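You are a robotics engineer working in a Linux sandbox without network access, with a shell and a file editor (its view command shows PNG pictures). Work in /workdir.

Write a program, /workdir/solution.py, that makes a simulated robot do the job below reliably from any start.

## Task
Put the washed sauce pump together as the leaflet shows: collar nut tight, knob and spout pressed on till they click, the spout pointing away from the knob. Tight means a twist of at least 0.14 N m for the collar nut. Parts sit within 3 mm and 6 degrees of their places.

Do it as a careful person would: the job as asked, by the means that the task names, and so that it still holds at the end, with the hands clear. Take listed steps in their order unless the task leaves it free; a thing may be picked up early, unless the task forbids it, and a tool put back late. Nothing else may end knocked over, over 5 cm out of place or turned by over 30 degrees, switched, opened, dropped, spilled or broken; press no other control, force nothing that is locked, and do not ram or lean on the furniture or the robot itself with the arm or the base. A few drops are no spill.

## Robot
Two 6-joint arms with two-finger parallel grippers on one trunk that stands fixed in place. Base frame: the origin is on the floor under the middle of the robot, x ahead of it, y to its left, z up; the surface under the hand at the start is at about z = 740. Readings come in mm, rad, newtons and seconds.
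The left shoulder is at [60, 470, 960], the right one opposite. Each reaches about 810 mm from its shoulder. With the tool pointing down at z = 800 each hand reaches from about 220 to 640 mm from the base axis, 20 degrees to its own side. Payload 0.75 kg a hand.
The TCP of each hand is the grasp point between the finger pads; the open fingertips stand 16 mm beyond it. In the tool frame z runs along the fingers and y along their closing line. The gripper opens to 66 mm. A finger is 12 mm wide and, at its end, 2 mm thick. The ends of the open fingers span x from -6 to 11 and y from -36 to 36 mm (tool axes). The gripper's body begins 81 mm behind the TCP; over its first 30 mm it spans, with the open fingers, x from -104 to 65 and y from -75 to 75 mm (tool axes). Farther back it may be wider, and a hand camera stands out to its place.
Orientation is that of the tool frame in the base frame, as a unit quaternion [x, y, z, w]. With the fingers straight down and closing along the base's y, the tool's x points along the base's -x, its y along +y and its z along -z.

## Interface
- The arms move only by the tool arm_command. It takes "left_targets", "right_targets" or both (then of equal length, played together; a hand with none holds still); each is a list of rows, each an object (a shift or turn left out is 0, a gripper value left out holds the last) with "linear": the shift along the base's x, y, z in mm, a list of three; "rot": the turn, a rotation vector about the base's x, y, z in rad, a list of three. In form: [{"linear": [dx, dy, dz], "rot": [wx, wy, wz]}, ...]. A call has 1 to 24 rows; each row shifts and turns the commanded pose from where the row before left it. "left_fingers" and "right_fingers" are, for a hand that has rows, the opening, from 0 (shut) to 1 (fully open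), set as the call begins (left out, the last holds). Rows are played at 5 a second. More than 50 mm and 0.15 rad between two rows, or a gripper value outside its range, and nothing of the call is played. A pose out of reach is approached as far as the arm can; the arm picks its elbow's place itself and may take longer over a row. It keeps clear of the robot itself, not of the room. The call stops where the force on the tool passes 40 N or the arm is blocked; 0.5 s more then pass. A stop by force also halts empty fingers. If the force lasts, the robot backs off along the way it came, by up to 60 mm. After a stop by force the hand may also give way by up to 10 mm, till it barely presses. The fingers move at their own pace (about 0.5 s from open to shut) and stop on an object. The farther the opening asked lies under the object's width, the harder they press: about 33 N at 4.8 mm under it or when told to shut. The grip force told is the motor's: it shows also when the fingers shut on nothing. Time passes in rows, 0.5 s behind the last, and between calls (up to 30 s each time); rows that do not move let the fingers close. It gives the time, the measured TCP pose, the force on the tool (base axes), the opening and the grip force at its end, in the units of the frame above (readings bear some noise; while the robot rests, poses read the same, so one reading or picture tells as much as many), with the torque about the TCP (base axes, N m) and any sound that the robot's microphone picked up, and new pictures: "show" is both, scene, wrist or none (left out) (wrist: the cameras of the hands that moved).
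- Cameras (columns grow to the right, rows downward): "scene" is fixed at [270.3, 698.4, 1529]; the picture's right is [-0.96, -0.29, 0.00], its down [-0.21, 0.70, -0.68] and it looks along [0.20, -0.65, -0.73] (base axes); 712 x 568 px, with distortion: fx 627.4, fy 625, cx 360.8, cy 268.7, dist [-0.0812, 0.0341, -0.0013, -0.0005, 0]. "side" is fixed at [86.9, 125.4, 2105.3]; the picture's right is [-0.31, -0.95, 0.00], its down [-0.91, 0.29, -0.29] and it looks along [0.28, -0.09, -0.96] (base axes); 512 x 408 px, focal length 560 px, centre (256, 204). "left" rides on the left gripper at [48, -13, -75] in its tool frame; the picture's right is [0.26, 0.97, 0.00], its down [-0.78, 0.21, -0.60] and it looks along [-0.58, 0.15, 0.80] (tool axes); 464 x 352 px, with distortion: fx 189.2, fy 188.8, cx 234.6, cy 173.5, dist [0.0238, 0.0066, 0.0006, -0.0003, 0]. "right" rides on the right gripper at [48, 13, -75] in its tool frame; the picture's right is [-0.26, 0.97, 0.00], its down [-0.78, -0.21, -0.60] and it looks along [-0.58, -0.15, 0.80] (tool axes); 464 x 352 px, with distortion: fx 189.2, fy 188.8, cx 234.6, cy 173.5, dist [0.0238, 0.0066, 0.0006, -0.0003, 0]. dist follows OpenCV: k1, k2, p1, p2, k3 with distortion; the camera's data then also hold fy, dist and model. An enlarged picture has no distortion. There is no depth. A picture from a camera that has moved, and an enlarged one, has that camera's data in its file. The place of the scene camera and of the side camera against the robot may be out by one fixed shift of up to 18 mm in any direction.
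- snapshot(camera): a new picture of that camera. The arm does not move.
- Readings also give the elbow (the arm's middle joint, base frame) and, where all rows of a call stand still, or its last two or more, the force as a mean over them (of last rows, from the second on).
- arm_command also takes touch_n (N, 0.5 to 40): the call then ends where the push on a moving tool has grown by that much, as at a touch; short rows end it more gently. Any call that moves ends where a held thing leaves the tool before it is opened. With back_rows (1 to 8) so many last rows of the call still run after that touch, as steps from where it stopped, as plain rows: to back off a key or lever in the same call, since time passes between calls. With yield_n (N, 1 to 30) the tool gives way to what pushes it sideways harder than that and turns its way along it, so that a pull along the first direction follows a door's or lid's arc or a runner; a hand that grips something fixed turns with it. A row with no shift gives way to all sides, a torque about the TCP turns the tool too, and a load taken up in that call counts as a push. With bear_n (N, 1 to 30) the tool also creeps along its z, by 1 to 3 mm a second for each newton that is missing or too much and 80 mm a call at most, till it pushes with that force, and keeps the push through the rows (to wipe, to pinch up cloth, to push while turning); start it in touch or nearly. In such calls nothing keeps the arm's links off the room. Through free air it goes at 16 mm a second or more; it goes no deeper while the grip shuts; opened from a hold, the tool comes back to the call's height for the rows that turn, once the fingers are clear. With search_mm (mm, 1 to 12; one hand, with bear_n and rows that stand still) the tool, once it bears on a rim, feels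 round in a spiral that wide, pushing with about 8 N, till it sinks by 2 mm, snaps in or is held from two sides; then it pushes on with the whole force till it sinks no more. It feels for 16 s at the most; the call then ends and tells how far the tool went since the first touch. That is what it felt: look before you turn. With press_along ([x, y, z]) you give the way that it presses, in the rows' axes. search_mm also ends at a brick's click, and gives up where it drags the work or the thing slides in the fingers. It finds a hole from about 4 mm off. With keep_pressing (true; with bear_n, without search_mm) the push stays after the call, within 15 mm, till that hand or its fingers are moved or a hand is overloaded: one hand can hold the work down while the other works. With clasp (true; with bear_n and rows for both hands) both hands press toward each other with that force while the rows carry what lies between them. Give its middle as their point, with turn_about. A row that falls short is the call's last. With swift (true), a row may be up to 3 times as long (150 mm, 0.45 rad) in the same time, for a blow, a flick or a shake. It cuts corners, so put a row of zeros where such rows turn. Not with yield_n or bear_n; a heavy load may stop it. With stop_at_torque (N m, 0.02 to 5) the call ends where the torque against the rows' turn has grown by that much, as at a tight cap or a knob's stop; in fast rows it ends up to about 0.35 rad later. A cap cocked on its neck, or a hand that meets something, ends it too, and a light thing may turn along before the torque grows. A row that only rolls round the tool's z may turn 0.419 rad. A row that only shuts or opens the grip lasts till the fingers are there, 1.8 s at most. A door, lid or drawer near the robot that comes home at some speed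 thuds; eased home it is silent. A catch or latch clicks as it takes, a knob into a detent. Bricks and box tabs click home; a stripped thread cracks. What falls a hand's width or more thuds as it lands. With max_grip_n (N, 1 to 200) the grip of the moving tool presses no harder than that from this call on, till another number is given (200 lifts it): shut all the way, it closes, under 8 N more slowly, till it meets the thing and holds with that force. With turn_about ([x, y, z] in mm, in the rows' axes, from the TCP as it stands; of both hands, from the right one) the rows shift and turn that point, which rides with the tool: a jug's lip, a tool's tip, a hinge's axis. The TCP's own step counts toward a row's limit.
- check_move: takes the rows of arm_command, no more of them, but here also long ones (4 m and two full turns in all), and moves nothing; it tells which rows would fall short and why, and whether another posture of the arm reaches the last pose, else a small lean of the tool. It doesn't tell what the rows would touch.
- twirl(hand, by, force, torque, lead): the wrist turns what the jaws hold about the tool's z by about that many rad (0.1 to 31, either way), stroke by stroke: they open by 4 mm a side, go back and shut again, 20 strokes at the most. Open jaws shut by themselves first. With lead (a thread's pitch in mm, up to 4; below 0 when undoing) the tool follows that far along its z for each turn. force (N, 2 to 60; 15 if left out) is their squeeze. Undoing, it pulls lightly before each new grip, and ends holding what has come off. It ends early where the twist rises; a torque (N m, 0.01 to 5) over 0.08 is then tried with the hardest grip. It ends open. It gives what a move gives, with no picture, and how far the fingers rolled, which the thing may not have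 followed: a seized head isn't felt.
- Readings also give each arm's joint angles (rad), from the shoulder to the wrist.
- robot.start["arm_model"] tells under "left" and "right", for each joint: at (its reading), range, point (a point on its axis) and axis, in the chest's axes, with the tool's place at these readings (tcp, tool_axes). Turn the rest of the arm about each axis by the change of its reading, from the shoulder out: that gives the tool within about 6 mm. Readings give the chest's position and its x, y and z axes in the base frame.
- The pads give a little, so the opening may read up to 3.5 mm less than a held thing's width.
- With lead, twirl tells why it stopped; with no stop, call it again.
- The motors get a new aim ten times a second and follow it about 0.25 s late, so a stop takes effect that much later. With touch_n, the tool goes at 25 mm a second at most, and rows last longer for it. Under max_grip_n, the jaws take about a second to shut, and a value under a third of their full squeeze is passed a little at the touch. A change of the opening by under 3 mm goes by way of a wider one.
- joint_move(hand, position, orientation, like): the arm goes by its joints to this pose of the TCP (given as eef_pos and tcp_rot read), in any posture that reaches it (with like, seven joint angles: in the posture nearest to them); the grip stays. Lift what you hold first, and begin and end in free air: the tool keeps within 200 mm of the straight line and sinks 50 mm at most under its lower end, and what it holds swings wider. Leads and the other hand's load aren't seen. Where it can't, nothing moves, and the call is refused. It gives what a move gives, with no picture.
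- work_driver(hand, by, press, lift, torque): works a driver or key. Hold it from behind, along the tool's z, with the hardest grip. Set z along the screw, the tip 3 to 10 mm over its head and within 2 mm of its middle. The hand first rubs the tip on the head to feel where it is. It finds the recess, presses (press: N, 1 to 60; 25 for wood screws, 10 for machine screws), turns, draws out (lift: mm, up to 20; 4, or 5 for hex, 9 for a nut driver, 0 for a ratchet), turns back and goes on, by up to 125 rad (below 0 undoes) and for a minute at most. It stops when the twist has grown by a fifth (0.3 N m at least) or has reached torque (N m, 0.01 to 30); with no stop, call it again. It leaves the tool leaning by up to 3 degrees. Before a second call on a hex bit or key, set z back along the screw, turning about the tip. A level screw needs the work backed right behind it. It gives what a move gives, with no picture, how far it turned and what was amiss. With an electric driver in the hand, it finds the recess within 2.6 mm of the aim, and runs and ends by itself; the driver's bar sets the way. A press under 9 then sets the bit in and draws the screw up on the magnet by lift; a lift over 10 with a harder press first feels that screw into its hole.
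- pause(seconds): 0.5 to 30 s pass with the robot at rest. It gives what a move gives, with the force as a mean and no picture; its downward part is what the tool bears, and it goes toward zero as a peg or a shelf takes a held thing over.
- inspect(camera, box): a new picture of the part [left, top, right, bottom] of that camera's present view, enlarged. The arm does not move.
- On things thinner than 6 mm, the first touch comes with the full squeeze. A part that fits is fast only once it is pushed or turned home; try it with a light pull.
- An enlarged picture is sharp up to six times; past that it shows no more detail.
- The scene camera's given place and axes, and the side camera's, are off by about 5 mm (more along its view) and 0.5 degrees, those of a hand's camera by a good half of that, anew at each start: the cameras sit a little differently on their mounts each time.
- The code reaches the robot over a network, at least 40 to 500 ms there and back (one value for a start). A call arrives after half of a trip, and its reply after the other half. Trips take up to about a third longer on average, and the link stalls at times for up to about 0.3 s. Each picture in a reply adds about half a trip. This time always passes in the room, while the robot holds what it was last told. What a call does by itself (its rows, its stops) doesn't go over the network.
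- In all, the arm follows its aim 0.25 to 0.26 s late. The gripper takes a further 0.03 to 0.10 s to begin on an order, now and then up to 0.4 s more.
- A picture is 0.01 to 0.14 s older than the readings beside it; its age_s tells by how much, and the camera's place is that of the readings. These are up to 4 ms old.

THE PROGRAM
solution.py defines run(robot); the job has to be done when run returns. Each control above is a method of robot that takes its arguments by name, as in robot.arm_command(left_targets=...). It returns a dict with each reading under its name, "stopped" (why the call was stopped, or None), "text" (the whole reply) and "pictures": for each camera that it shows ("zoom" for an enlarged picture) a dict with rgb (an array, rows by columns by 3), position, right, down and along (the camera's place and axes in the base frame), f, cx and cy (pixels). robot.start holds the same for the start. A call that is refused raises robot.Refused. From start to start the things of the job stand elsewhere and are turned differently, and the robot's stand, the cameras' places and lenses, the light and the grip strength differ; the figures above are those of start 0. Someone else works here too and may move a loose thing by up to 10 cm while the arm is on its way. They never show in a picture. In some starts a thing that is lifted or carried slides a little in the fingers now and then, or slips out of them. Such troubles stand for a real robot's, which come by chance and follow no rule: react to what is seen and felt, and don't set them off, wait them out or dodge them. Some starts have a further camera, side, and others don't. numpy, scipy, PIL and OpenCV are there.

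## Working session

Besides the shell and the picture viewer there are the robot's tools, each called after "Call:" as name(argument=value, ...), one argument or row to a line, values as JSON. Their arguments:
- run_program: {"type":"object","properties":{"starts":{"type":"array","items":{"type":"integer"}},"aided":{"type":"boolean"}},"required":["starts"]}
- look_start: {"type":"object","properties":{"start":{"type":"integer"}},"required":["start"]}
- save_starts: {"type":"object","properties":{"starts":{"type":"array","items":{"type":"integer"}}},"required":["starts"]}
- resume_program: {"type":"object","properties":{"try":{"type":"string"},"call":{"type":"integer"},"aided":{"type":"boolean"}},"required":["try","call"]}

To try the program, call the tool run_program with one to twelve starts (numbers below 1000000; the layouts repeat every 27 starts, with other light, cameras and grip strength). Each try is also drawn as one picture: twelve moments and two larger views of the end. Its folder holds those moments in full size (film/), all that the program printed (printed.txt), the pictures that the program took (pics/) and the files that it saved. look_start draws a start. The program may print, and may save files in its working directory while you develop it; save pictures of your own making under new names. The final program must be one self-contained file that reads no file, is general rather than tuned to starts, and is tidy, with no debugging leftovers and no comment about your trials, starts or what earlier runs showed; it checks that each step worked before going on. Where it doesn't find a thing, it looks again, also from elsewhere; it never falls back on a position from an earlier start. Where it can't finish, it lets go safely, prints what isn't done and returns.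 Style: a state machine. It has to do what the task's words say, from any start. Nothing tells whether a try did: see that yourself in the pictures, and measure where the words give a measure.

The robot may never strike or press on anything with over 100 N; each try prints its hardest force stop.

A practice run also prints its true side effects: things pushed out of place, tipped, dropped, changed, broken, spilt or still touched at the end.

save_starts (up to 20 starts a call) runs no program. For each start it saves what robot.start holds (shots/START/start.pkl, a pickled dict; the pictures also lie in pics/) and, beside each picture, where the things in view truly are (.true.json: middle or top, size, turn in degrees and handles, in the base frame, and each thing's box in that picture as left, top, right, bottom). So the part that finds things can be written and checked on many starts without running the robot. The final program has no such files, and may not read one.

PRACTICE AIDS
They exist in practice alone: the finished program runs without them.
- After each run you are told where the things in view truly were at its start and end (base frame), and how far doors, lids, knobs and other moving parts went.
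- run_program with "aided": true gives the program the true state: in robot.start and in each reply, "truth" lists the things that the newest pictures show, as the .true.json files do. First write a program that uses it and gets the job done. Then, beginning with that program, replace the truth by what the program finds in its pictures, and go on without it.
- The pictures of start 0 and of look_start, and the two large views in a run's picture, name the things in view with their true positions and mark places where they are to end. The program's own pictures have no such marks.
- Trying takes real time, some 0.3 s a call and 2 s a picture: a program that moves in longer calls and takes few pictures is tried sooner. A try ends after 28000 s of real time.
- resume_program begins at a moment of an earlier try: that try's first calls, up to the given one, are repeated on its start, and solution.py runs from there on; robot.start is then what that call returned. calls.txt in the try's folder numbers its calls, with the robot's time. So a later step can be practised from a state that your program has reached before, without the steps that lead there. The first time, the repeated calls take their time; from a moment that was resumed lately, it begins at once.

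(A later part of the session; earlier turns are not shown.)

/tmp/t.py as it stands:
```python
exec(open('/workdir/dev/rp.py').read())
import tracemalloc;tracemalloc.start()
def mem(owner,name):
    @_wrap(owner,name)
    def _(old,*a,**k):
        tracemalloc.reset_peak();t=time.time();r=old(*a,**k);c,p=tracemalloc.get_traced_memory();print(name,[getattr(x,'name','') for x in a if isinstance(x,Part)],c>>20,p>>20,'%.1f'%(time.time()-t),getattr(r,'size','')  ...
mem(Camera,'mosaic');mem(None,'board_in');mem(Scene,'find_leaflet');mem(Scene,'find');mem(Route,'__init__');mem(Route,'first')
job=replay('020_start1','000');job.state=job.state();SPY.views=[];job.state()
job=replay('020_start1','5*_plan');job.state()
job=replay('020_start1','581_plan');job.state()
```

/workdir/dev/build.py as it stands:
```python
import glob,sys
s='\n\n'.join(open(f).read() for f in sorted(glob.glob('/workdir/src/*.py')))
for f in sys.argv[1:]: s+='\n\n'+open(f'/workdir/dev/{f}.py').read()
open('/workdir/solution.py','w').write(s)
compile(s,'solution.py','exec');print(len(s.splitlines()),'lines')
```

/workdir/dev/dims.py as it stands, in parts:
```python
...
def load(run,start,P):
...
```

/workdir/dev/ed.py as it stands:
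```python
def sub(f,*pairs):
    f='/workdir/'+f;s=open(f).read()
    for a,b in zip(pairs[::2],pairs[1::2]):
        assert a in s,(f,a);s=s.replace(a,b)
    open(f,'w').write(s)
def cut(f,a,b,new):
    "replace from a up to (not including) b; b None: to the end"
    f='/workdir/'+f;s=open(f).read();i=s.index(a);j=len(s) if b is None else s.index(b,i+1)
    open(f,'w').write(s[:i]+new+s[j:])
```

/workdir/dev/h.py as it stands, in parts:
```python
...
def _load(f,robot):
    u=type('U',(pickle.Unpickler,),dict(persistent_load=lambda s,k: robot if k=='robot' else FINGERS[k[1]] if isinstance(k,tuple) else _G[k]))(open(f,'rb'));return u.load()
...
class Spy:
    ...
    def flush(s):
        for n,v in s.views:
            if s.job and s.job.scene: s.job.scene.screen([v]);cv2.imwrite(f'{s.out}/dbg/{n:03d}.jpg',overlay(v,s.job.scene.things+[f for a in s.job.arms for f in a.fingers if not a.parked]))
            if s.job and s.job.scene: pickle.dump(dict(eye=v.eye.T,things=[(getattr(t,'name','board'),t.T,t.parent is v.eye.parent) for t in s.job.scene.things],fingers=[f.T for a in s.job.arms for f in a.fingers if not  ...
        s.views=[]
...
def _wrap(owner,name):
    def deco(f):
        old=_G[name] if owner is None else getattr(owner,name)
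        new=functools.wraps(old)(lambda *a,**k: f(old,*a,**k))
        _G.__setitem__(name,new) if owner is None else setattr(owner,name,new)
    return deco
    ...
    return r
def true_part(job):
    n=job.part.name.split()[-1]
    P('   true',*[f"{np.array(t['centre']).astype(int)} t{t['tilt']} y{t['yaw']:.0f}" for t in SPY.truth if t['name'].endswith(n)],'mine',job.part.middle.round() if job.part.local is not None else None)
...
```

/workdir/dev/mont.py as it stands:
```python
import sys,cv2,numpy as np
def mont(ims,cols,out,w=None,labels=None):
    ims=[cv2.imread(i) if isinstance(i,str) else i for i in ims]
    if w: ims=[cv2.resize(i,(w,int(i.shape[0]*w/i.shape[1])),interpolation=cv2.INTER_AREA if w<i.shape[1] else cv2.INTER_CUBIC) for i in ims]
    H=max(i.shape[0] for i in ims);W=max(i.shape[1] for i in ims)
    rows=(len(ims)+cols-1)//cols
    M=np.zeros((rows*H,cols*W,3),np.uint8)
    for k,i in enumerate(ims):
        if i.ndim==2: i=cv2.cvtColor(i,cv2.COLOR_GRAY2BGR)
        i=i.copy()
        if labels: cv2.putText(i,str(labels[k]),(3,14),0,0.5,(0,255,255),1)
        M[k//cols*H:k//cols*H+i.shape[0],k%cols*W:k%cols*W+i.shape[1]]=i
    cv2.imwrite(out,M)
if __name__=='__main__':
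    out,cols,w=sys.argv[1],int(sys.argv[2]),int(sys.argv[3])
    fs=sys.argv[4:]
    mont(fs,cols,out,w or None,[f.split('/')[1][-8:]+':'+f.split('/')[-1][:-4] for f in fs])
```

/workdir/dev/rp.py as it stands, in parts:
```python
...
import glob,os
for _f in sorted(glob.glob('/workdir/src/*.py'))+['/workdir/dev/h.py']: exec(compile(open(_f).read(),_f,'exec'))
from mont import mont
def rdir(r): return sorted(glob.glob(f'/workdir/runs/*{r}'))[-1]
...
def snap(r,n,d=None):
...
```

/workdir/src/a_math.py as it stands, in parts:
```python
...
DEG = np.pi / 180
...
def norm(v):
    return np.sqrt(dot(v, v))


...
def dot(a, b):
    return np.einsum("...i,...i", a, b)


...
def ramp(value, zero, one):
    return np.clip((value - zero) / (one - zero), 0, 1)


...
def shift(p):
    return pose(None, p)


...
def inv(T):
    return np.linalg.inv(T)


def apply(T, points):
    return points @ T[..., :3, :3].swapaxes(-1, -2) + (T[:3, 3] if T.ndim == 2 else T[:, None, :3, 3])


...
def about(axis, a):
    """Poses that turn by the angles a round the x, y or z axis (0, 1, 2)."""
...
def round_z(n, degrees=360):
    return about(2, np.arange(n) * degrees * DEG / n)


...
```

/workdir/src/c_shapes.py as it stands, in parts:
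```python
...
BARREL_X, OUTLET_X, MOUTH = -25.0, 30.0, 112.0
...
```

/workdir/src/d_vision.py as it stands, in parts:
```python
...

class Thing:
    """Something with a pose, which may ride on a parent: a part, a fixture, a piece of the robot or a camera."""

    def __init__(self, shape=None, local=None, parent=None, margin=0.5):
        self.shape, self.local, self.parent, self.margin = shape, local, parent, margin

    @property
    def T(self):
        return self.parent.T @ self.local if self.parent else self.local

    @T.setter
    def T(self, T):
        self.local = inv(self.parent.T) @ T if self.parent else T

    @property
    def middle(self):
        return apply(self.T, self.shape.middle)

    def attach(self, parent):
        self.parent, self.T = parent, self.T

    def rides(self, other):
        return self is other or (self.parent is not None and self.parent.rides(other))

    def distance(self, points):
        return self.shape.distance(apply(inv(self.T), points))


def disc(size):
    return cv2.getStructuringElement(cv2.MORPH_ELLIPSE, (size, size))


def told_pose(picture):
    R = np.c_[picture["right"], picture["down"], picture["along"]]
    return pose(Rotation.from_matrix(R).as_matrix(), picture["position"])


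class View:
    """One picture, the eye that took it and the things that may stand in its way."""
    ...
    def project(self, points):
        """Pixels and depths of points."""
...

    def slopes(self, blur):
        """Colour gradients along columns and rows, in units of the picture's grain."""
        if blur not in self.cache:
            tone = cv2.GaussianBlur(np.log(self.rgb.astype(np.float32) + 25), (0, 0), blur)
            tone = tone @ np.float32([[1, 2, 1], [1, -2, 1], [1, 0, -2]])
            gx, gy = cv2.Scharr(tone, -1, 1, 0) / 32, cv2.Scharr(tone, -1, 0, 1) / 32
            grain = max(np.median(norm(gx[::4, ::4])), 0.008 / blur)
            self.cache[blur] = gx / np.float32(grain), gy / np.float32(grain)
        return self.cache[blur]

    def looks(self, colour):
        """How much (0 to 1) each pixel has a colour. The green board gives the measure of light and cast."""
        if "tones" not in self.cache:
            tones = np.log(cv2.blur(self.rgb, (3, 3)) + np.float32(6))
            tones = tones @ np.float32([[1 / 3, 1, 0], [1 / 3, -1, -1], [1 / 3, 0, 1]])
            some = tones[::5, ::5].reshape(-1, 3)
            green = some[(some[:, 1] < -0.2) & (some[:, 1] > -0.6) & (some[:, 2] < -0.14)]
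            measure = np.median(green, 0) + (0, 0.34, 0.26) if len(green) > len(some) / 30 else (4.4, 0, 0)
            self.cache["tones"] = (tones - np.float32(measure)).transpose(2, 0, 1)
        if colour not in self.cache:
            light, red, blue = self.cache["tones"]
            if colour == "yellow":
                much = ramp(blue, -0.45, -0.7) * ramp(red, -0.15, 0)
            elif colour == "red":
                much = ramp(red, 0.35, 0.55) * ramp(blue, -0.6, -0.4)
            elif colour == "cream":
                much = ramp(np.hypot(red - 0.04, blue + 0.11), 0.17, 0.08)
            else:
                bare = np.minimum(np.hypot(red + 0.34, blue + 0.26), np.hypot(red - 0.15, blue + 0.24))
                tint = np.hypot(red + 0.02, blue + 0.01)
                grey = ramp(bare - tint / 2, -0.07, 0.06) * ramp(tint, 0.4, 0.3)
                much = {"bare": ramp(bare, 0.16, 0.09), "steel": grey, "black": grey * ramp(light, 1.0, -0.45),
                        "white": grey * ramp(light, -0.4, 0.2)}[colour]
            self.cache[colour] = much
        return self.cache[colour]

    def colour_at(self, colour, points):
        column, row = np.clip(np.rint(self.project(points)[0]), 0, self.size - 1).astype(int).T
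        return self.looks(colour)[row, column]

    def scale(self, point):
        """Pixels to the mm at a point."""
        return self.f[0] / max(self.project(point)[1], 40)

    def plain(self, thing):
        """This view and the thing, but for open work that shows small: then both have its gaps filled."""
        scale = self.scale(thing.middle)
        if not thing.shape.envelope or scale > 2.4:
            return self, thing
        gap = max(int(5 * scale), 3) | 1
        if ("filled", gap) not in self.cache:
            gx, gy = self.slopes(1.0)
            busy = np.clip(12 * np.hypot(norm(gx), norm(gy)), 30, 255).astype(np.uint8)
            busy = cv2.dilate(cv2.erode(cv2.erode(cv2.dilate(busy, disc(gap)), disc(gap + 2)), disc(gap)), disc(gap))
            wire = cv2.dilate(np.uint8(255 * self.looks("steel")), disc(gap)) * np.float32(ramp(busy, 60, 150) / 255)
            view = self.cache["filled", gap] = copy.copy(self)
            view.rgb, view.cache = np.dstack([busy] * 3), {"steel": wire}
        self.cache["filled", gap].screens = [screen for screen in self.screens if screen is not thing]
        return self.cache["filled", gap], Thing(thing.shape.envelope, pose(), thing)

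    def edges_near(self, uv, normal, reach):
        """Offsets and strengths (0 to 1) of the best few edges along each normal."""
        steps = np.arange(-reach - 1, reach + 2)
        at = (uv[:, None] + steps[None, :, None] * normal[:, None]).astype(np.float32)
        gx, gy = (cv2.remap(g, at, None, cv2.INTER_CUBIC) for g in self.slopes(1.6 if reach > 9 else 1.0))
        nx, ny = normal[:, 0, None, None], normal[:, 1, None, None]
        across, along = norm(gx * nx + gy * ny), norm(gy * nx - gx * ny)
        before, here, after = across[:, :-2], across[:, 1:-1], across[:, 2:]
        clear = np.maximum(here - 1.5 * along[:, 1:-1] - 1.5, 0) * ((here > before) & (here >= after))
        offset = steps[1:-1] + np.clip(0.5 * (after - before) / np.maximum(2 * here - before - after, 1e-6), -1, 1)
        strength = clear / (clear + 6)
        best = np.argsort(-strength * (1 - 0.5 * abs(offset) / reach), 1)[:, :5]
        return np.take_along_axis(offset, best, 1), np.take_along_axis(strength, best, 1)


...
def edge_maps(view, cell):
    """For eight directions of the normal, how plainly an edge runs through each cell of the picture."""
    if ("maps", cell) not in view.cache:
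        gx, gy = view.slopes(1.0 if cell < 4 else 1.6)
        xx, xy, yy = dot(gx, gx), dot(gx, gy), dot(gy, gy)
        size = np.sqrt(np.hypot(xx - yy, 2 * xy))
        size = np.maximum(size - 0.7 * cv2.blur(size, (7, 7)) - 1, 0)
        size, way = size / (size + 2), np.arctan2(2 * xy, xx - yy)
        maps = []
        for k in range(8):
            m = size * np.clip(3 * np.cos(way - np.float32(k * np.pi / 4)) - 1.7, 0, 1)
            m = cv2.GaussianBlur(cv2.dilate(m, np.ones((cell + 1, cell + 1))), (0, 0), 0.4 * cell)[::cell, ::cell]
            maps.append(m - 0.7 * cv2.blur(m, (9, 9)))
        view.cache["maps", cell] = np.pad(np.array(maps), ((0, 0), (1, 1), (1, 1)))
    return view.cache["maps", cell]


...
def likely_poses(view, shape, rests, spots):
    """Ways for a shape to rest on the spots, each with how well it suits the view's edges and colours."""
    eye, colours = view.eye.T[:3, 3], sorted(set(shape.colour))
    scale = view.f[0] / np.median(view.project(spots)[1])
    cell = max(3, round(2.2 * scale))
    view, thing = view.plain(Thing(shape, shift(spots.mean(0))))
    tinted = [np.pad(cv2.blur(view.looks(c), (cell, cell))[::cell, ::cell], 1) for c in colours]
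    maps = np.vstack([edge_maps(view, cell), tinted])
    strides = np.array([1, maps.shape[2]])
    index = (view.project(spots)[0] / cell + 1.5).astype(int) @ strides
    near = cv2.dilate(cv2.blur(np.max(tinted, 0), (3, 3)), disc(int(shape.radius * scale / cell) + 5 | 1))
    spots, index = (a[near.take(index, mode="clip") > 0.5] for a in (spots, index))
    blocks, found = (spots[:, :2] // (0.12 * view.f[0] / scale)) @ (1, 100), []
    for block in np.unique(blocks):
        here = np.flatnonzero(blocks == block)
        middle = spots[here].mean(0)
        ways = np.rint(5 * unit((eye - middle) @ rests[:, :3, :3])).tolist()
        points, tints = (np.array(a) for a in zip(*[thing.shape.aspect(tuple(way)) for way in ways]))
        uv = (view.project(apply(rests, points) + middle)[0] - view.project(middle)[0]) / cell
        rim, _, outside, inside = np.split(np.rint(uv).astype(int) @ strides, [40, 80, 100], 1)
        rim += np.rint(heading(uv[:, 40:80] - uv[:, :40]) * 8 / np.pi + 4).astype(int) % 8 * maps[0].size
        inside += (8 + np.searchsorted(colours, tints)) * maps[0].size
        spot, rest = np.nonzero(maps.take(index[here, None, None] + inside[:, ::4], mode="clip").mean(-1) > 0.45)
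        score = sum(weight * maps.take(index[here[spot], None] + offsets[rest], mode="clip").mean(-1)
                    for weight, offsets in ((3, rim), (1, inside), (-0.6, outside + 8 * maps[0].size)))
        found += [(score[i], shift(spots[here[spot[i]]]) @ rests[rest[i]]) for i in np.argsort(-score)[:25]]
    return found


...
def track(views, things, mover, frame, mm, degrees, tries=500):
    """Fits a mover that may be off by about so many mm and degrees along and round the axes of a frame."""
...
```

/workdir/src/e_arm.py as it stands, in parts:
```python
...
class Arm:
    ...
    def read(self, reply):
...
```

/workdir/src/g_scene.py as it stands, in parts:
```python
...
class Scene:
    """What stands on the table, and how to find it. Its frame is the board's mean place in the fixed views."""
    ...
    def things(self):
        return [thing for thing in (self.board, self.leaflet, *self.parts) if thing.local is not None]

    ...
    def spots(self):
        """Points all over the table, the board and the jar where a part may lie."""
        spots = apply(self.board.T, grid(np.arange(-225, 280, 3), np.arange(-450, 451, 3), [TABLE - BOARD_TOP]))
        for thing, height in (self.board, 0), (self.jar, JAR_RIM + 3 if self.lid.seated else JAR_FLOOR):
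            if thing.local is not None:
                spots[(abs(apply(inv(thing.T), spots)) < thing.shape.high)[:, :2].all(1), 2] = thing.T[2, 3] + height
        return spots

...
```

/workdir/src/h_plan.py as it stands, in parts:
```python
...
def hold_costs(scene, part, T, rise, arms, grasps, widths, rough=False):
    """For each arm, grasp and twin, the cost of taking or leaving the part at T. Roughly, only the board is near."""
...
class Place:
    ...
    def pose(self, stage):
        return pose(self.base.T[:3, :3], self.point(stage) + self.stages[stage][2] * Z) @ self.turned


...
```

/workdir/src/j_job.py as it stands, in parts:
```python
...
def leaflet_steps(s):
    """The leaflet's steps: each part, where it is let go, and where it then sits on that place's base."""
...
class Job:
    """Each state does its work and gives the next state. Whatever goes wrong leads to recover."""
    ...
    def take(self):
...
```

```bash
cd /workdir && cat > /tmp/e4.py <<'EOF'
import sys; sys.path.insert(0,'dev')
from ed import *
cut('src/d_vision.py','    def slopes','    def looks','''    def slopes(self, blur):
        """Colour gradients along columns and rows, as whole numbers: the picture's grain comes to GRAIN."""
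        if blur not in self.cache:
            tone = cv2.GaussianBlur(np.log(self.rgb + np.float32(25)), (0, 0), blur)
            if tone.ndim == 3:
                tone = tone @ np.float32([[1, 2, 1], [1, -2, 1], [1, 0, -2]]) / 3
            grain = max(np.median(norm(np.atleast_3d(cv2.Scharr(tone, -1, 1, 0)[::4, ::4]))), 0.085 / blur)
            self.cache[blur] = [np.atleast_3d(cv2.Scharr(tone, -1, *way, scale=GRAIN / float(grain)).astype(np.int16))
                                for way in ((1, 0), (0, 1))]
        return self.cache[blur]

    def slope_products(self, blur):
        gx, gy = self.slopes(blur)
        return [np.einsum("ijk,ijk->ij", a, b, dtype=np.float32) / GRAIN ** 2 for a, b in ((gx, gx), (gx, gy), (gy, gy))]

''')
cut('src/d_vision.py','''        gap = max(int(5 * scale), 3) | 1''','    def edges_near','''        if "filled" not in self.cache:
            gap, (xx, _, yy) = max(int(5 * scale), 3) | 1, self.slope_products(1.0)
            busy = np.clip(12 * np.sqrt(xx + yy), 30, 255).astype(np.uint8)
            busy = cv2.dilate(cv2.erode(cv2.erode(cv2.dilate(busy, disc(gap)), disc(gap + 2)), disc(gap)), disc(gap))
            wire = cv2.dilate(np.uint8(255 * self.looks("steel")), disc(gap)) * ramp(np.float32(busy), 60, 150) / 255
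            view = self.cache["filled"] = copy.copy(self)
            view.rgb, view.cache = busy, {"steel": np.float16(wire)}
        self.cache["filled"].screens = [screen for screen in self.screens if screen is not thing]
        return self.cache["filled"], Thing(thing.shape.envelope, pose(), thing)

''')
sub('src/d_vision.py','''

class Thing:''','''
GRAIN = 64


class Thing:''','self.cache[colour] = much\n','self.cache[colour] = np.float16(much)\n','return self.looks(colour)[row, column]','return np.float32(self.looks(colour)[row, column])',
'cv2.blur(view.looks(c), (cell','cv2.blur(np.float32(view.looks(c)), (cell',
'''        gx, gy = (cv2.remap(g, at, None, cv2.INTER_CUBIC) for g in self.slopes(1.6 if reach > 9 else 1.0))
        nx, ny = normal[:, 0, None, None], normal[:, 1, None, None]''','''        gx, gy = (np.atleast_3d(cv2.remap(g, at, None, cv2.INTER_CUBIC)) for g in self.slopes(1.6 if reach > 9 else 1.0))
        nx, ny = normal.T[..., None, None] / GRAIN''',
'''        gx, gy = view.slopes(1.0 if cell < 4 else 1.6)
        xx, xy, yy = dot(gx, gx), dot(gx, gy), dot(gy, gy)
''','''        xx, xy, yy = view.slope_products(1.0 if cell < 4 else 1.6)
''','''    for block in np.unique(blocks):
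        here = np.flatnonzero(blocks == block)
''','''    for block in np.unique(blocks):
        here = np.flatnonzero(blocks == block)
''','''/ cell + 1.5).astype(int) @ strides
''','''/ cell + 1.5).astype(np.int32) @ strides
''','strides = np.array([1, maps.shape[2]])','strides = np.int32([1, maps.shape[2]])','np.split(np.rint(uv).astype(int) @ strides','np.split(np.rint(uv).astype(np.int32) @ strides')
cut('src/d_vision.py','''        spot, rest = np.nonzero(''','''    return found''','''        for some in np.array_split(here, len(here) * len(rests) // 30000 + 1):
            spot, rest = np.nonzero(maps.take(index[some, None, None] + inside[:, ::4], mode="clip").mean(-1) > 0.45)
            score = sum(weight * maps.take(index[some[spot], None] + offsets[rest], mode="clip").mean(-1)
                        for weight, offsets in ((3, rim), (1, inside), (-0.6, outside + 8 * maps[0].size)))
            found += [(score[i], shift(spots[some[spot[i]]]) @ rests[rest[i]]) for i in np.argsort(-score)[:25]]
''')
sub('dev/h.py','''def true_part(job):''','''@_wrap(Job,'survey')
def _(old,J):
    import fcntl,ctypes
    with open('/tmp/survey%d.lock'%(os.getpid()*7919%1009%3),'w') as f:
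        fcntl.flock(f,fcntl.LOCK_EX)
        try: return old(J)
        finally: SPY.flush();ctypes.CDLL('libc.so.6').malloc_trim(0)
def true_part(job):''')
EOF
python3 /tmp/e4.py; sed -i '/5\*_plan/d;/581_plan/d' /tmp/t.py; python3 /tmp/t.py; grep find v/rp/log.txt | paste - <(grep find runs/020_start1/log.txt | head -12) | sed 's/  */ /g'
```

```text
mosaic [] 8 83 0.4 [1607 1273]
mosaic [] 13 67 0.3 [1301 1189]
board_in [] 66 147 1.1 
board_in [] 107 168 0.8 
find_leaflet [] 110 176 1.6 
find ['jar'] 158 196 2.9 
find ['lid'] 165 217 3.7 
find ['pump body'] 166 200 5.4 
find ['collar nut'] 174 225 2.1 
find ['knob'] 174 197 1.3 
find ['spout'] 182 233 5.5 
find ['plunger'] 183 215 3.1 
 23 find jar 0.85 [532. 44. 800.]	 23 find jar 0.85 [532. 44. 800.]
 23 find lid 0.85 [552. 350. 768.]	 23 find lid 0.85 [552. 350. 768.]
 23 find pump body 0.77 [ 549. -199. 809.]	 23 find pump body 0.77 [ 549. -199. 809.]
 23 find collar nut 0.82 [522. 182. 766.]	 23 find collar nut 0.82 [522. 182. 766.]
 23 find knob 0.87 [417. 336. 763.]	 23 find knob 0.87 [417. 336. 763.]
 23 find spout 0.85 [ 360. -204. 764.]	 23 find spout 0.84 [ 360. -204. 764.]
 23 find plunger 0.79 [637. 182. 787.]	 23 find plunger 0.78 [637. 182. 787.]
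	 23 find spring 0.86 [456. 193. 776.]
	 23 find ring 0.88 [331. 105. 746.]
	 23 find ring 0.85 [318. -2. 746.]
	 23 find ball 0.91 [ 397. -101. 766.]
	 23 find ball 0.91 [397. -48. 766.]Traceback (most recent call last):
  File "/tmp/t.py", line 8, in <module>
    job=replay('020_start1','000');job.state=job.state();SPY.views=[];job.state()
                                             ~~~~~~~~~^^
  File "/workdir/dev/h.py", line 49, in <lambda>
    new=functools.wraps(old)(lambda *a,**k: f(old,*a,**k))
                                            ~^^^^^^^^^^^^
  File "/workdir/dev/h.py", line 112, in _
    try: return old(J)
                ~~~^^^
  File "/workdir/src/j_job.py", line 71, in survey
    self.scene.review(views)
    ~~~~~~~~~~~~~~~~~^^^^^^^
  File "/workdir/src/g_scene.py", line 177, in review
    self.find(views, part)
    ~~~~~~~~~^^^^^^^^^^^^^
  File "/workdir/dev/h.py", line 49, in <lambda>
    new=functools.wraps(old)(lambda *a,**k: f(old,*a,**k))
                                            ~^^^^^^^^^^^^
  File "/tmp/t.py", line 6, in _
    tracemalloc.reset_peak();t=time.time();r=old(*a,**k);c,p=tracemalloc.get_traced_memory();print(name,[getattr(x,'name','') for x in a if isinstance(x,Part)],c>>20,p>>20,'%.1f'%(time.time()-t),getattr(r,'size','') if name=='mosaic' else '');return r
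                                             ~~~^^^^^^^^
  File "/workdir/dev/h.py", line 49, in <lambda>
    new=functools.wraps(old)(lambda *a,**k: f(old,*a,**k))
                                            ~^^^^^^^^^^^^
  File "/workdir/dev/h.py", line 67, in _
    def _(old,S,views,p,*a,**k): r=old(S,views,p,*a,**k);P('   find',p.name,r and evidence(views,p)[0],r and p.middle.round());return r
                                   ~~~^^^^^^^^^^^^^^^^^^
  File "/workdir/src/g_scene.py", line 147, in find
    for rank, poses in enumerate(itertools.zip_longest(*[self.guesses(view, part, spots) for view in views])):
                                                         ~~~~~~~~~~~~^^^^^^^^^^^^^^^^^^^
  File "/workdir/src/g_scene.py", line 127, in guesses
    return distinct([f for rests, at in ways if len(at) for f in likely_poses(view, part.shape, rests, at)], 5)
                                                                 ~~~~~~~~~~~~^^^^^^^^^^^^^^^^^^^^^^^^^^^^^
  File "/workdir/src/d_vision.py", line 330, in likely_poses
    tinted = [np.pad(cv2.blur(np.float32(view.looks(c)), (cell, cell))[::cell, ::cell], 1) for c in colours]
                                         ~~~~~~~~~~^^^
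  File "/workdir/src/d_vision.py", line 100, in looks
    tones = tones @ np.float32([[1 / 3, 1, 0], [1 / 3, -1, -1], [1 / 3, 0, 1]])
            ~~~~~~^~~~~~~~~~~~~~~~~~~~~~~~~~~~~~~~~~~~~~~~~~~~~~~~~~~~~~~~~~~~~
ValueError: matmul: Input operand 1 has a mismatch in its core dimension 0, with gufunc signature (n?,k),(k,m?)->(n?,m?) (size 3 is different from 1607)
```

```bash
cd /workdir && python3 - <<'EOF'
import sys; sys.path.insert(0,'dev')
from ed import *
sub('src/d_vision.py','if "tones" not in self.cache:','if not {"tones", colour} & set(self.cache):')
EOF
python3 /tmp/t.py | tail -7; grep find v/rp/log.txt | tail -5; python3 dev/build.py h; echo '{"troubles":3,"stop":"plan"}' > dev/cfg.json
```

```text
find ['spring'] 219 271 2.5 
find ['ring'] 226 247 1.3 
find ['ring'] 226 246 3.2 
find ['ball'] 233 252 1.4 
find ['ball'] 233 251 2.6 
__init__ ['pump body'] 9 25 0.7 
first [] 9 22 0.2 
 23    find spring 0.86 [456. 193. 776.]
 23    find ring 0.88 [331. 105. 746.]
 23    find ring 0.84 [318.  -2. 746.]
 23    find ball 0.91 [ 397. -101.  766.]
 23    find ball 0.91 [397. -48. 766.]
2310 lines
```

Call:
run_program(
  starts=[6,8,11,17,19],
  aided=true,
)

```text
start 6: the program ran to its end; ended at 8 s after 15 calls; force stops 0; side effects: none; picture: runs/021_start6/film.png
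truly, at the start (base frame, mm): pump body middle [561.0, -184.0, 808.0], turned -63.0 degrees; jar lid middle [572.0, 195.0, 768.0], turned 150.0 degrees; valve ball middle [390.0, -92.0, 766.0], turned 90.0 degrees; valve ball middle [390.0, -145.0, 766.0], turned 90.0 degrees; pump spring middle [388.0, 332.0, 764.0], turned -180.0 degrees; pump plunger middle [606.0, 22.0, 799.0], turned -121.0 degrees; portion ring middle [313.0, 240.0, 746.0], turned -5.0 degrees; portion ring middle [346.0, -122.0, 758.0], turned 17.0 degrees; collar nut middle [370.0, 6.0, 766.0], turned -120.0 degrees; plunger knob middle [299.0, 68.0, 751.0], turned 110.0 degrees; pump spout middle [330.0, -225.0, 762.0], turned -1.0 degrees; sauce jar middle [525.0, 0.0, 799.0], turned -90.0 degrees; draining board middle [475.0, 0.0, 757.0], turned -90.0 degrees; red napkin middle [386.0, 456.0, 765.0], its own corners [[406.0, 443.0, 743.0], [313.0, 536.0, 743.0], [307.0, 493.0, 743.0], [382.0, 408.0, 743.0]], 24% lying open
truly, at the end (base frame, mm): pump body middle [561.0, -184.0, 808.0], turned -63.0 degrees; jar lid middle [572.0, 195.0, 768.0], turned 150.0 degrees; valve ball middle [390.0, -92.0, 766.0], turned 90.0 degrees; valve ball middle [390.0, -145.0, 766.0], turned 90.0 degrees; pump spring middle [388.0, 332.0, 764.0], turned -180.0 degrees; pump plunger middle [606.0, 22.0, 799.0], turned -121.0 degrees; portion ring middle [313.0, 240.0, 746.0], turned -5.0 degrees; portion ring middle [346.0, -122.0, 758.0], turned 17.0 degrees; collar nut middle [370.0, 6.0, 766.0], turned -120.0 degrees; plunger knob middle [299.0, 68.0, 751.0], turned 110.0 degrees; pump spout middle [330.0, -225.0, 762.0], turned -1.0 degrees; red napkin middle [386.0, 456.0, 765.0], its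 own corners [[406.0, 443.0, 743.0], [313.0, 536.0, 743.0], [307.0, 493.0, 743.0], [382.0, 408.0, 743.0]], 24% lying open; folded teal t-shirt middle [478.0, -564.0, 769.0], turned -89.0 degrees

start 8: the program ran to its end; ended at 12 s after 15 calls; force stops 0; side effects: none; picture: runs/021_start8/film.png
truly, at the start (base frame, mm): pump body middle [623.0, -164.0, 808.0], turned 3.0 degrees; jar lid middle [657.0, 123.0, 768.0], turned 28.0 degrees; valve ball middle [440.0, -142.0, 766.0], turned 90.0 degrees; valve ball middle [440.0, -195.0, 766.0], turned 90.0 degrees; pump spring middle [366.0, 178.0, 762.0], turned -109.0 degrees; pump plunger middle [398.0, 118.0, 799.0], turned 28.0 degrees; portion ring middle [497.0, 172.0, 758.0], turned 155.0 degrees; portion ring middle [536.0, -218.0, 758.0], turned -67.0 degrees; collar nut middle [359.0, -118.0, 754.0], turned -50.0 degrees; plunger knob middle [479.0, 243.0, 763.0], turned 30.0 degrees; pump spout middle [598.0, -298.0, 764.0], turned 57.0 degrees; draining board middle [525.0, -50.0, 757.0], turned -90.0 degrees; sauce jar middle [575.0, -50.0, 799.0], turned -90.0 degrees; red napkin middle [436.0, 406.0, 765.0], its own corners [[456.0, 393.0, 743.0], [363.0, 486.0, 743.0], [357.0, 444.0, 743.0], [431.0, 359.0, 743.0]], 24% lying open
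truly, at the end (base frame, mm): pump body middle [623.0, -164.0, 808.0], turned 3.0 degrees; jar lid middle [657.0, 123.0, 768.0], turned 28.0 degrees; valve ball middle [440.0, -142.0, 766.0], turned 90.0 degrees; valve ball middle [440.0, -195.0, 766.0], turned 90.0 degrees; pump spring middle [366.0, 178.0, 762.0], turned -109.0 degrees; pump plunger middle [398.0, 118.0, 799.0], turned 28.0 degrees; portion ring middle [497.0, 172.0, 758.0], turned 155.0 degrees; portion ring middle [536.0, -218.0, 758.0], turned -67.0 degrees; collar nut middle [359.0, -118.0, 754.0], turned -50.0 degrees; plunger knob middle [479.0, 243.0, 763.0], turned 30.0 degrees; pump spout middle [598.0, -298.0, 764.0], turned 57.0 degrees; red napkin middle [436.0, 406.0, 765.0], its own corners [[456.0, 393.0, 743.0], [363.0, 486.0, 743.0], [357.0, 444.0, 743.0], [431.0, 359.0, 743.0]], 24% lying open

start 11: the program ran to its end; ended at 12 s after 15 calls; force stops 0; side effects: none; picture: runs/021_start11/film.png
truly, at the start (base frame, mm): pump body middle [574.0, -379.0, 808.0], turned -107.0 degrees; jar lid middle [611.0, 163.0, 768.0], turned 168.0 degrees; valve ball middle [390.0, -192.0, 766.0], turned 90.0 degrees; valve ball middle [390.0, -245.0, 766.0], turned 90.0 degrees; pump spring middle [436.0, 121.0, 774.0], turned -7.0 degrees; pump plunger middle [442.0, -128.0, 799.0], turned 127.0 degrees; portion ring middle [607.0, -238.0, 758.0], turned -66.0 degrees; portion ring middle [310.0, -163.0, 746.0], turned -34.0 degrees; collar nut middle [319.0, -29.0, 761.0], turned 79.0 degrees; plunger knob middle [441.0, 172.0, 763.0], turned -66.0 degrees; pump spout middle [435.0, -386.0, 764.0], turned -169.0 degrees; sauce jar middle [525.0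, -100.0, 799.0], turned -90.0 degrees; draining board middle [475.0, -100.0, 757.0], turned -90.0 degrees; red napkin middle [386.0, 356.0, 765.0], its own corners [[406.0, 343.0, 743.0], [313.0, 436.0, 743.0], [307.0, 393.0, 743.0], [382.0, 308.0, 743.0]], 24% lying open
truly, at the end (base frame, mm): pump body middle [574.0, -379.0, 808.0], turned -107.0 degrees; jar lid middle [611.0, 163.0, 768.0], turned 168.0 degrees; valve ball middle [390.0, -192.0, 766.0], turned 90.0 degrees; valve ball middle [390.0, -245.0, 766.0], turned 90.0 degrees; pump spring middle [436.0, 121.0, 774.0], turned -7.0 degrees; pump plunger middle [442.0, -128.0, 799.0], turned 127.0 degrees; portion ring middle [607.0, -238.0, 758.0], turned -66.0 degrees; portion ring middle [310.0, -163.0, 746.0], turned -34.0 degrees; collar nut middle [319.0, -29.0, 761.0], turned 79.0 degrees; plunger knob middle [441.0, 172.0, 763.0], turned -66.0 degrees; pump spout middle [435.0, -386.0, 764.0], turned -169.0 degrees; red napkin middle [386.0, 356.0, 765.0], its own corners [[406.0, 343.0, 743.0], [313.0, 436.0, 743.0], [307.0, 393.0, 743.0], [382.0, 308.0, 743.0]], 24% lying open

start 17: the program ran to its end; ended at 8 s after 18 calls; force stops 0; side effects: none; picture: runs/021_start17/film.png
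truly, at the start (base frame, mm): pump body middle [581.0, -116.0, 808.0], turned -120.0 degrees; jar lid middle [568.0, 313.0, 768.0], turned 96.0 degrees; valve ball middle [390.0, -42.0, 766.0], turned 90.0 degrees; valve ball middle [390.0, -95.0, 766.0], turned 90.0 degrees; pump spring middle [297.0, 202.0, 762.0], turned -140.0 degrees; pump plunger middle [471.0, 293.0, 799.0], turned -85.0 degrees; portion ring middle [629.0, 105.0, 746.0], turned -167.0 degrees; portion ring middle [500.0, 188.0, 758.0], turned -98.0 degrees; collar nut middle [353.0, 143.0, 766.0], turned -168.0 degrees; plunger knob middle [434.0, 186.0, 763.0], turned 11.0 degrees; pump spout middle [350.0, -193.0, 755.0], turned -6.0 degrees; sauce jar middle [525.0, 50.0, 799.0], turned -90.0 degrees; draining board middle [475.0, 50.0, 757.0], turned -90.0 degrees; folded teal t-shirt middle [478.0, -514.0, 769.0], turned -89.0 degrees; folded teal t-shirt middle [495.0, -509.0, 749.0], turned -91.0 degrees; red napkin middle [386.0, 506.0, 765.0], its own corners [[406.0, 493.0, 743.0], [313.0, 586.0, 743.0], [307.0, 543.0, 743.0], [381.0, 459.0, 743.0]], 24% lying open
truly, at the end (base frame, mm): pump body middle [581.0, -116.0, 808.0], turned -120.0 degrees; jar lid middle [568.0, 313.0, 768.0], turned 96.0 degrees; valve ball middle [390.0, -42.0, 766.0], turned 90.0 degrees; valve ball middle [390.0, -95.0, 766.0], turned 90.0 degrees; pump spring middle [297.0, 202.0, 762.0], turned -140.0 degrees; pump plunger middle [471.0, 293.0, 799.0], turned -85.0 degrees; portion ring middle [629.0, 105.0, 746.0], turned -167.0 degrees; portion ring middle [500.0, 188.0, 758.0], turned -98.0 degrees; collar nut middle [353.0, 143.0, 766.0], turned -168.0 degrees; plunger knob middle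 [434.0, 186.0, 763.0], turned 11.0 degrees; pump spout middle [350.0, -193.0, 755.0], turned -6.0 degrees; red napkin middle [386.0, 506.0, 765.0], its own corners [[406.0, 493.0, 743.0], [313.0, 586.0, 743.0], [307.0, 543.0, 743.0], [381.0, 459.0, 743.0]], 24% lying open; folded teal t-shirt middle [478.0, -514.0, 769.0], turned -89.0 degrees; folded teal t-shirt middle [495.0, -509.0, 749.0], turned -91.0 degrees

start 19: the program ran to its end; ended at 13 s after 18 calls; force stops 0; side effects: none; picture: runs/021_start19/film.png
truly, at the start (base frame, mm): pump body middle [359.0, -29.0, 796.0], turned -95.0 degrees; jar lid middle [611.0, 279.0, 768.0], turned -44.0 degrees; valve ball middle [440.0, -92.0, 766.0], turned 90.0 degrees; valve ball middle [440.0, -145.0, 766.0], turned 90.0 degrees; pump spring middle [366.0, 161.0, 762.0], turned 175.0 degrees; pump plunger middle [681.0, 26.0, 787.0], turned 16.0 degrees; portion ring middle [374.0, -285.0, 746.0], turned -178.0 degrees; portion ring middle [467.0, 114.0, 758.0], turned -15.0 degrees; collar nut middle [368.0, -168.0, 761.0], turned -93.0 degrees; plunger knob middle [484.0, 288.0, 763.0], turned 38.0 degrees; pump spout middle [593.0, -277.0, 762.0], turned 145.0 degrees; draining board middle [525.0, 0.0, 757.0], turned -90.0 degrees; sauce jar middle [575.0, 0.0, 799.0], turned -90.0 degrees
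truly, at the end (base frame, mm): pump body middle [359.0, -29.0, 796.0], turned -95.0 degrees; jar lid middle [611.0, 279.0, 768.0], turned -44.0 degrees; valve ball middle [440.0, -92.0, 766.0], turned 90.0 degrees; valve ball middle [440.0, -145.0, 766.0], turned 90.0 degrees; pump spring middle [366.0, 161.0, 762.0], turned 175.0 degrees; pump plunger middle [681.0, 26.0, 787.0], turned 16.0 degrees; portion ring middle [374.0, -285.0, 746.0], turned -178.0 degrees; portion ring middle [467.0, 114.0, 758.0], turned -15.0 degrees; collar nut middle [368.0, -168.0, 761.0], turned -93.0 degrees; plunger knob middle [484.0, 288.0, 763.0], turned 38.0 degrees; pump spout middle [593.0, -277.0, 762.0], turned 145.0 degrees; red napkin middle [436.0, 456.0, 765.0], its own corners [[456.0, 443.0, 743.0], [363.0, 536.0, 743.0], [357.0, 493.0, 743.0], [432.0, 408.0, 743.0]], 24% lying open
```

```bash
cd /workdir && cat > dev/lay.py <<'EOF'
exec(open('/workdir/dev/rp.py').read())
def truth0(s):
    th={}
    for f in glob.glob(f'/workdir/shots/{s%27}/pics/*.true.json'):
        for t in json.load(open(f))['things']: th[t['name'],tuple(t['centre'])]=t
    return list(th.values())
def layout(s):
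    "a Job at its first plan, in the true frame"
    f=f'/workdir/v/lay{s}.pkl';Spy(None,0,'/workdir/v/rp')
    if not os.path.exists(f):
        c=[x for x in sorted(glob.glob(f'/workdir/runs/*_start{s}/ck/0[0-5]?_plan.pkl'),key=lambda x:(-int(x.split('/')[3][:3]),x)) if int(x.split('/')[3][:3])>=19]
        if c: W=_load(c[0],SPY).scene;L=[t.local for t in [W.board,W.leaflet]+W.parts]
        else:
            d=pickle.load(open(f'/workdir/runs/008_start{s}/data.pkl','rb'));W=Scene([View(d['D'][c],Thing(None,told_pose(d['start']['pictures'][c]))) for c in('scene','side')]);L=[W.board.T]+pickle.load(open(f'/workdir/v/scene{s}.pkl','rb'))
        B=shift([t for t in truth0(s) if 'board' in t['name']][0]['centre'][:2]+[752])@inv(L[0])
        pickle.dump([None if T is None else B@T for T in L],open(f,'wb'))
    r=types.SimpleNamespace(start=pickle.load(open(f'/workdir/shots/{s}/start.pkl','rb')));J=Job(r)
    global board_in
    L=pickle.load(open(f,'rb'));old=board_in;board_in=lambda v:L[0];W=Scene([J.cameras[0].first]);board_in=old
    for t,T in zip([W.board,W.leaflet]+W.parts,L): t.local=T
    if W.jar.T[1,0]>0: W.jar.T=W.jar.T@about(2,np.pi)
    J.scene=J.arms[0].scene=J.arms[1].scene=W;J.steps=leaflet_steps(W);return J
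ALL=[s for s in range(20) if s!=13]
EOF
cat > /tmp/t.py <<'EOF'
exec(open('/workdir/dev/lay.py').read())
for s in ALL:
    J=layout(s);W=J.scene;tr=truth0(s);J0=W.jar.T
    print(s,J0[:2,3].round(),[(p.name,None if p.local is None else int(e)) for p in W.parts if p.local is None or (e:=min([99]+[norm(p.middle-t['centre']) for t in tr if t['name'].endswith(p.name.split()[-1])]))>4], 'leaflet' if W.leaflet.local is None else '')
    for stp in J.steps:
        p=stp.part
        if p.local is not None:
            def c(): return (hold_costs(W,p,p.T,45,J.arms,p.grasps,p.widths).min(-1)+p.costs).min()
            if c()>6:
                o=[]
                for dx,dy,a in (0,0,0),(-45,0,0),(-45,0,22),(-45,0,-22),(-32,32,0),(-32,-32,0),(-32,32,-22),(-32,-32,22),(0,45,0),(0,-45,0),(-90,0,0),(0,100,0),(0,-100,0),(900,0,0):
                    W.jar.T=shift((dx,dy,0))@J0@about(2,a*DEG);o.append('%4d'%min(c(),9999))
                W.jar.T=J0;print('   %-7s'%p.name[-7:],p.middle.astype(int),*o)
        p.parent,p.local=stp.place.base,stp.seat
EOF
python3 /tmp/t.py
```

```text
0 [525.  50.] [] 
   spout   [609  48 762]  179    1    1    3  179    1  179    1  179    1    1  179    1    0
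1 [525.  50.] [] 
2 [525.  50.] [] 
3 [ 575. -100.] [] 
4 [525.  50.] [] 
   ring    [634 110 745]  111   34    2   35   39   15  111    2  178   18    2  178    2    2
5 [525.  -0.] [('spring', 98)] 
6 [525.  -0.] [] 
   plunger [605  21 799]  152    0    0    0    0    0    0    0  152    0    0    0    0    0
7 [525. -50.] [] 
   ring    [603 -45 757]  163  163  163   65   45  163   55  163  163  163    1    1  163    1
8 [575. -51.] [] 
9 [575.  -0.] [] 
10 [525.  50.] [] 
   lar nut [627 103 761]    8    0    0    0    1    0    8    0  151    0    0  151    0    0
11 [ 525. -100.] [] 
12 [625.  50.] [('plunger', 7)] 
   plunger [363 -40 740]   41   41   41   41   41   41   41   41   41   41   41   41   41   41
14 [525.  50.] [('plunger', 5)] 
   ring    [608  60 758]  174  174    3   33  174    3  174    3  174  123    0  174    0    0
15 [ 525. -150.] [] 
16 [525.  50.] [] 
17 [525.  50.] [] 
   ring    [628 104 745]  191   40   12   40   48   35  191   12  191   43    3  191    3    3
18 [575. -49.] [] 
19 [575.   1.] [] 
   plunger [680  25 787]  239  239  239  239  239  239  239  239  239   78   11  239    6    6
```

```bash
cd /workdir && cat > /tmp/t.py <<'EOF'
exec(open('/workdir/dev/lay.py').read())
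ims=[]
for r in '020_start1','020_start7','020_start18','019_start2','019_start5':
    ns=list(map(int,re.findall(r'(\d+) +inside',open(rdir(r)+'/log.txt').read())))
    for n in ns[0],ns[2]:
        v=snap(r,n);b=v.things['pump body'];t=v.things['spring'];o=[]
        for P_ in round_z(4):
            t.T=b.T@shift((BARREL_X,0,26))@P_;o.append(track([v],[t],t,shift(t.middle),(1,1,.5),(1,1,20),300))
        m=apply(b.T,np.array([BARREL_X,0,MOUTH]));uv=v.project(m)[0].astype(int);h=int(18*v.scale(m))
        print(r,n,np.round(o,2)*100,v.scale(t.middle).round(1));ims.append(cv2.resize(v.rgb[uv[1]-h:uv[1]+h,uv[0]-h:uv[0]+h,::-1],(250,250)))
d=pickle.load(open('/workdir/runs/008_start12/data.pkl','rb'));p=[t for t in truth0(12) if t['name']=='pump plunger'][0];print(p)
for c in 'scene','side':
    v=View(d['D'][c],Thing(None,told_pose(d['start']['pictures'][c])));uv=v.project(np.array(p['centre']))[0].astype(int);h=110;ims.append(cv2.resize(v.rgb[uv[1]-h:uv[1]+h,uv[0]-h:uv[0]+h,::-1],(250,250)))
cv2.imwrite('v/a.png',np.vstack([np.hstack(ims[::2]),np.hstack(ims[1::2])]))
EOF
python3 /tmp/t.py
```

```text
Traceback (most recent call last):
  File "/tmp/t.py", line 8, in <module>
    t.T=b.T@shift((BARREL_X,0,26))@P_;o.append(track([v],[t],t,shift(t.middle),(1,1,.5),(1,1,20),300))
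                                               ~~~~~^^^^^^^^^^^^^^^^^^^^^^^^^^^^^^^^^^^^^^^^^^^^^^^^^
  File "/workdir/dev/h.py", line 49, in <lambda>
    new=functools.wraps(old)(lambda *a,**k: f(old,*a,**k))
                                            ~^^^^^^^^^^^^
  File "/workdir/dev/h.py", line 56, in _
    def _(old,views,things,m,*a,**k): T=m.T;r=old(views,things,m,*a,**k);P('   track',getattr(m,'name','eye'),r,st(T,m.T));return r
                                                                         ~^^^^^^^^^^^^^^^^^^^^^^^^^^^^^^^^^^^^^^^^^^^^^^^^
  File "/workdir/dev/h.py", line 44, in P
    def P(*a): QUIET or print(f'{SPY.n:3d}',*[f'{x:.2f}' if isinstance(x,float) else x for x in a],file=SPY.log,flush=True)
                                 ^^^
NameError: name 'SPY' is not defined. Did you mean: 'Spy'?
```

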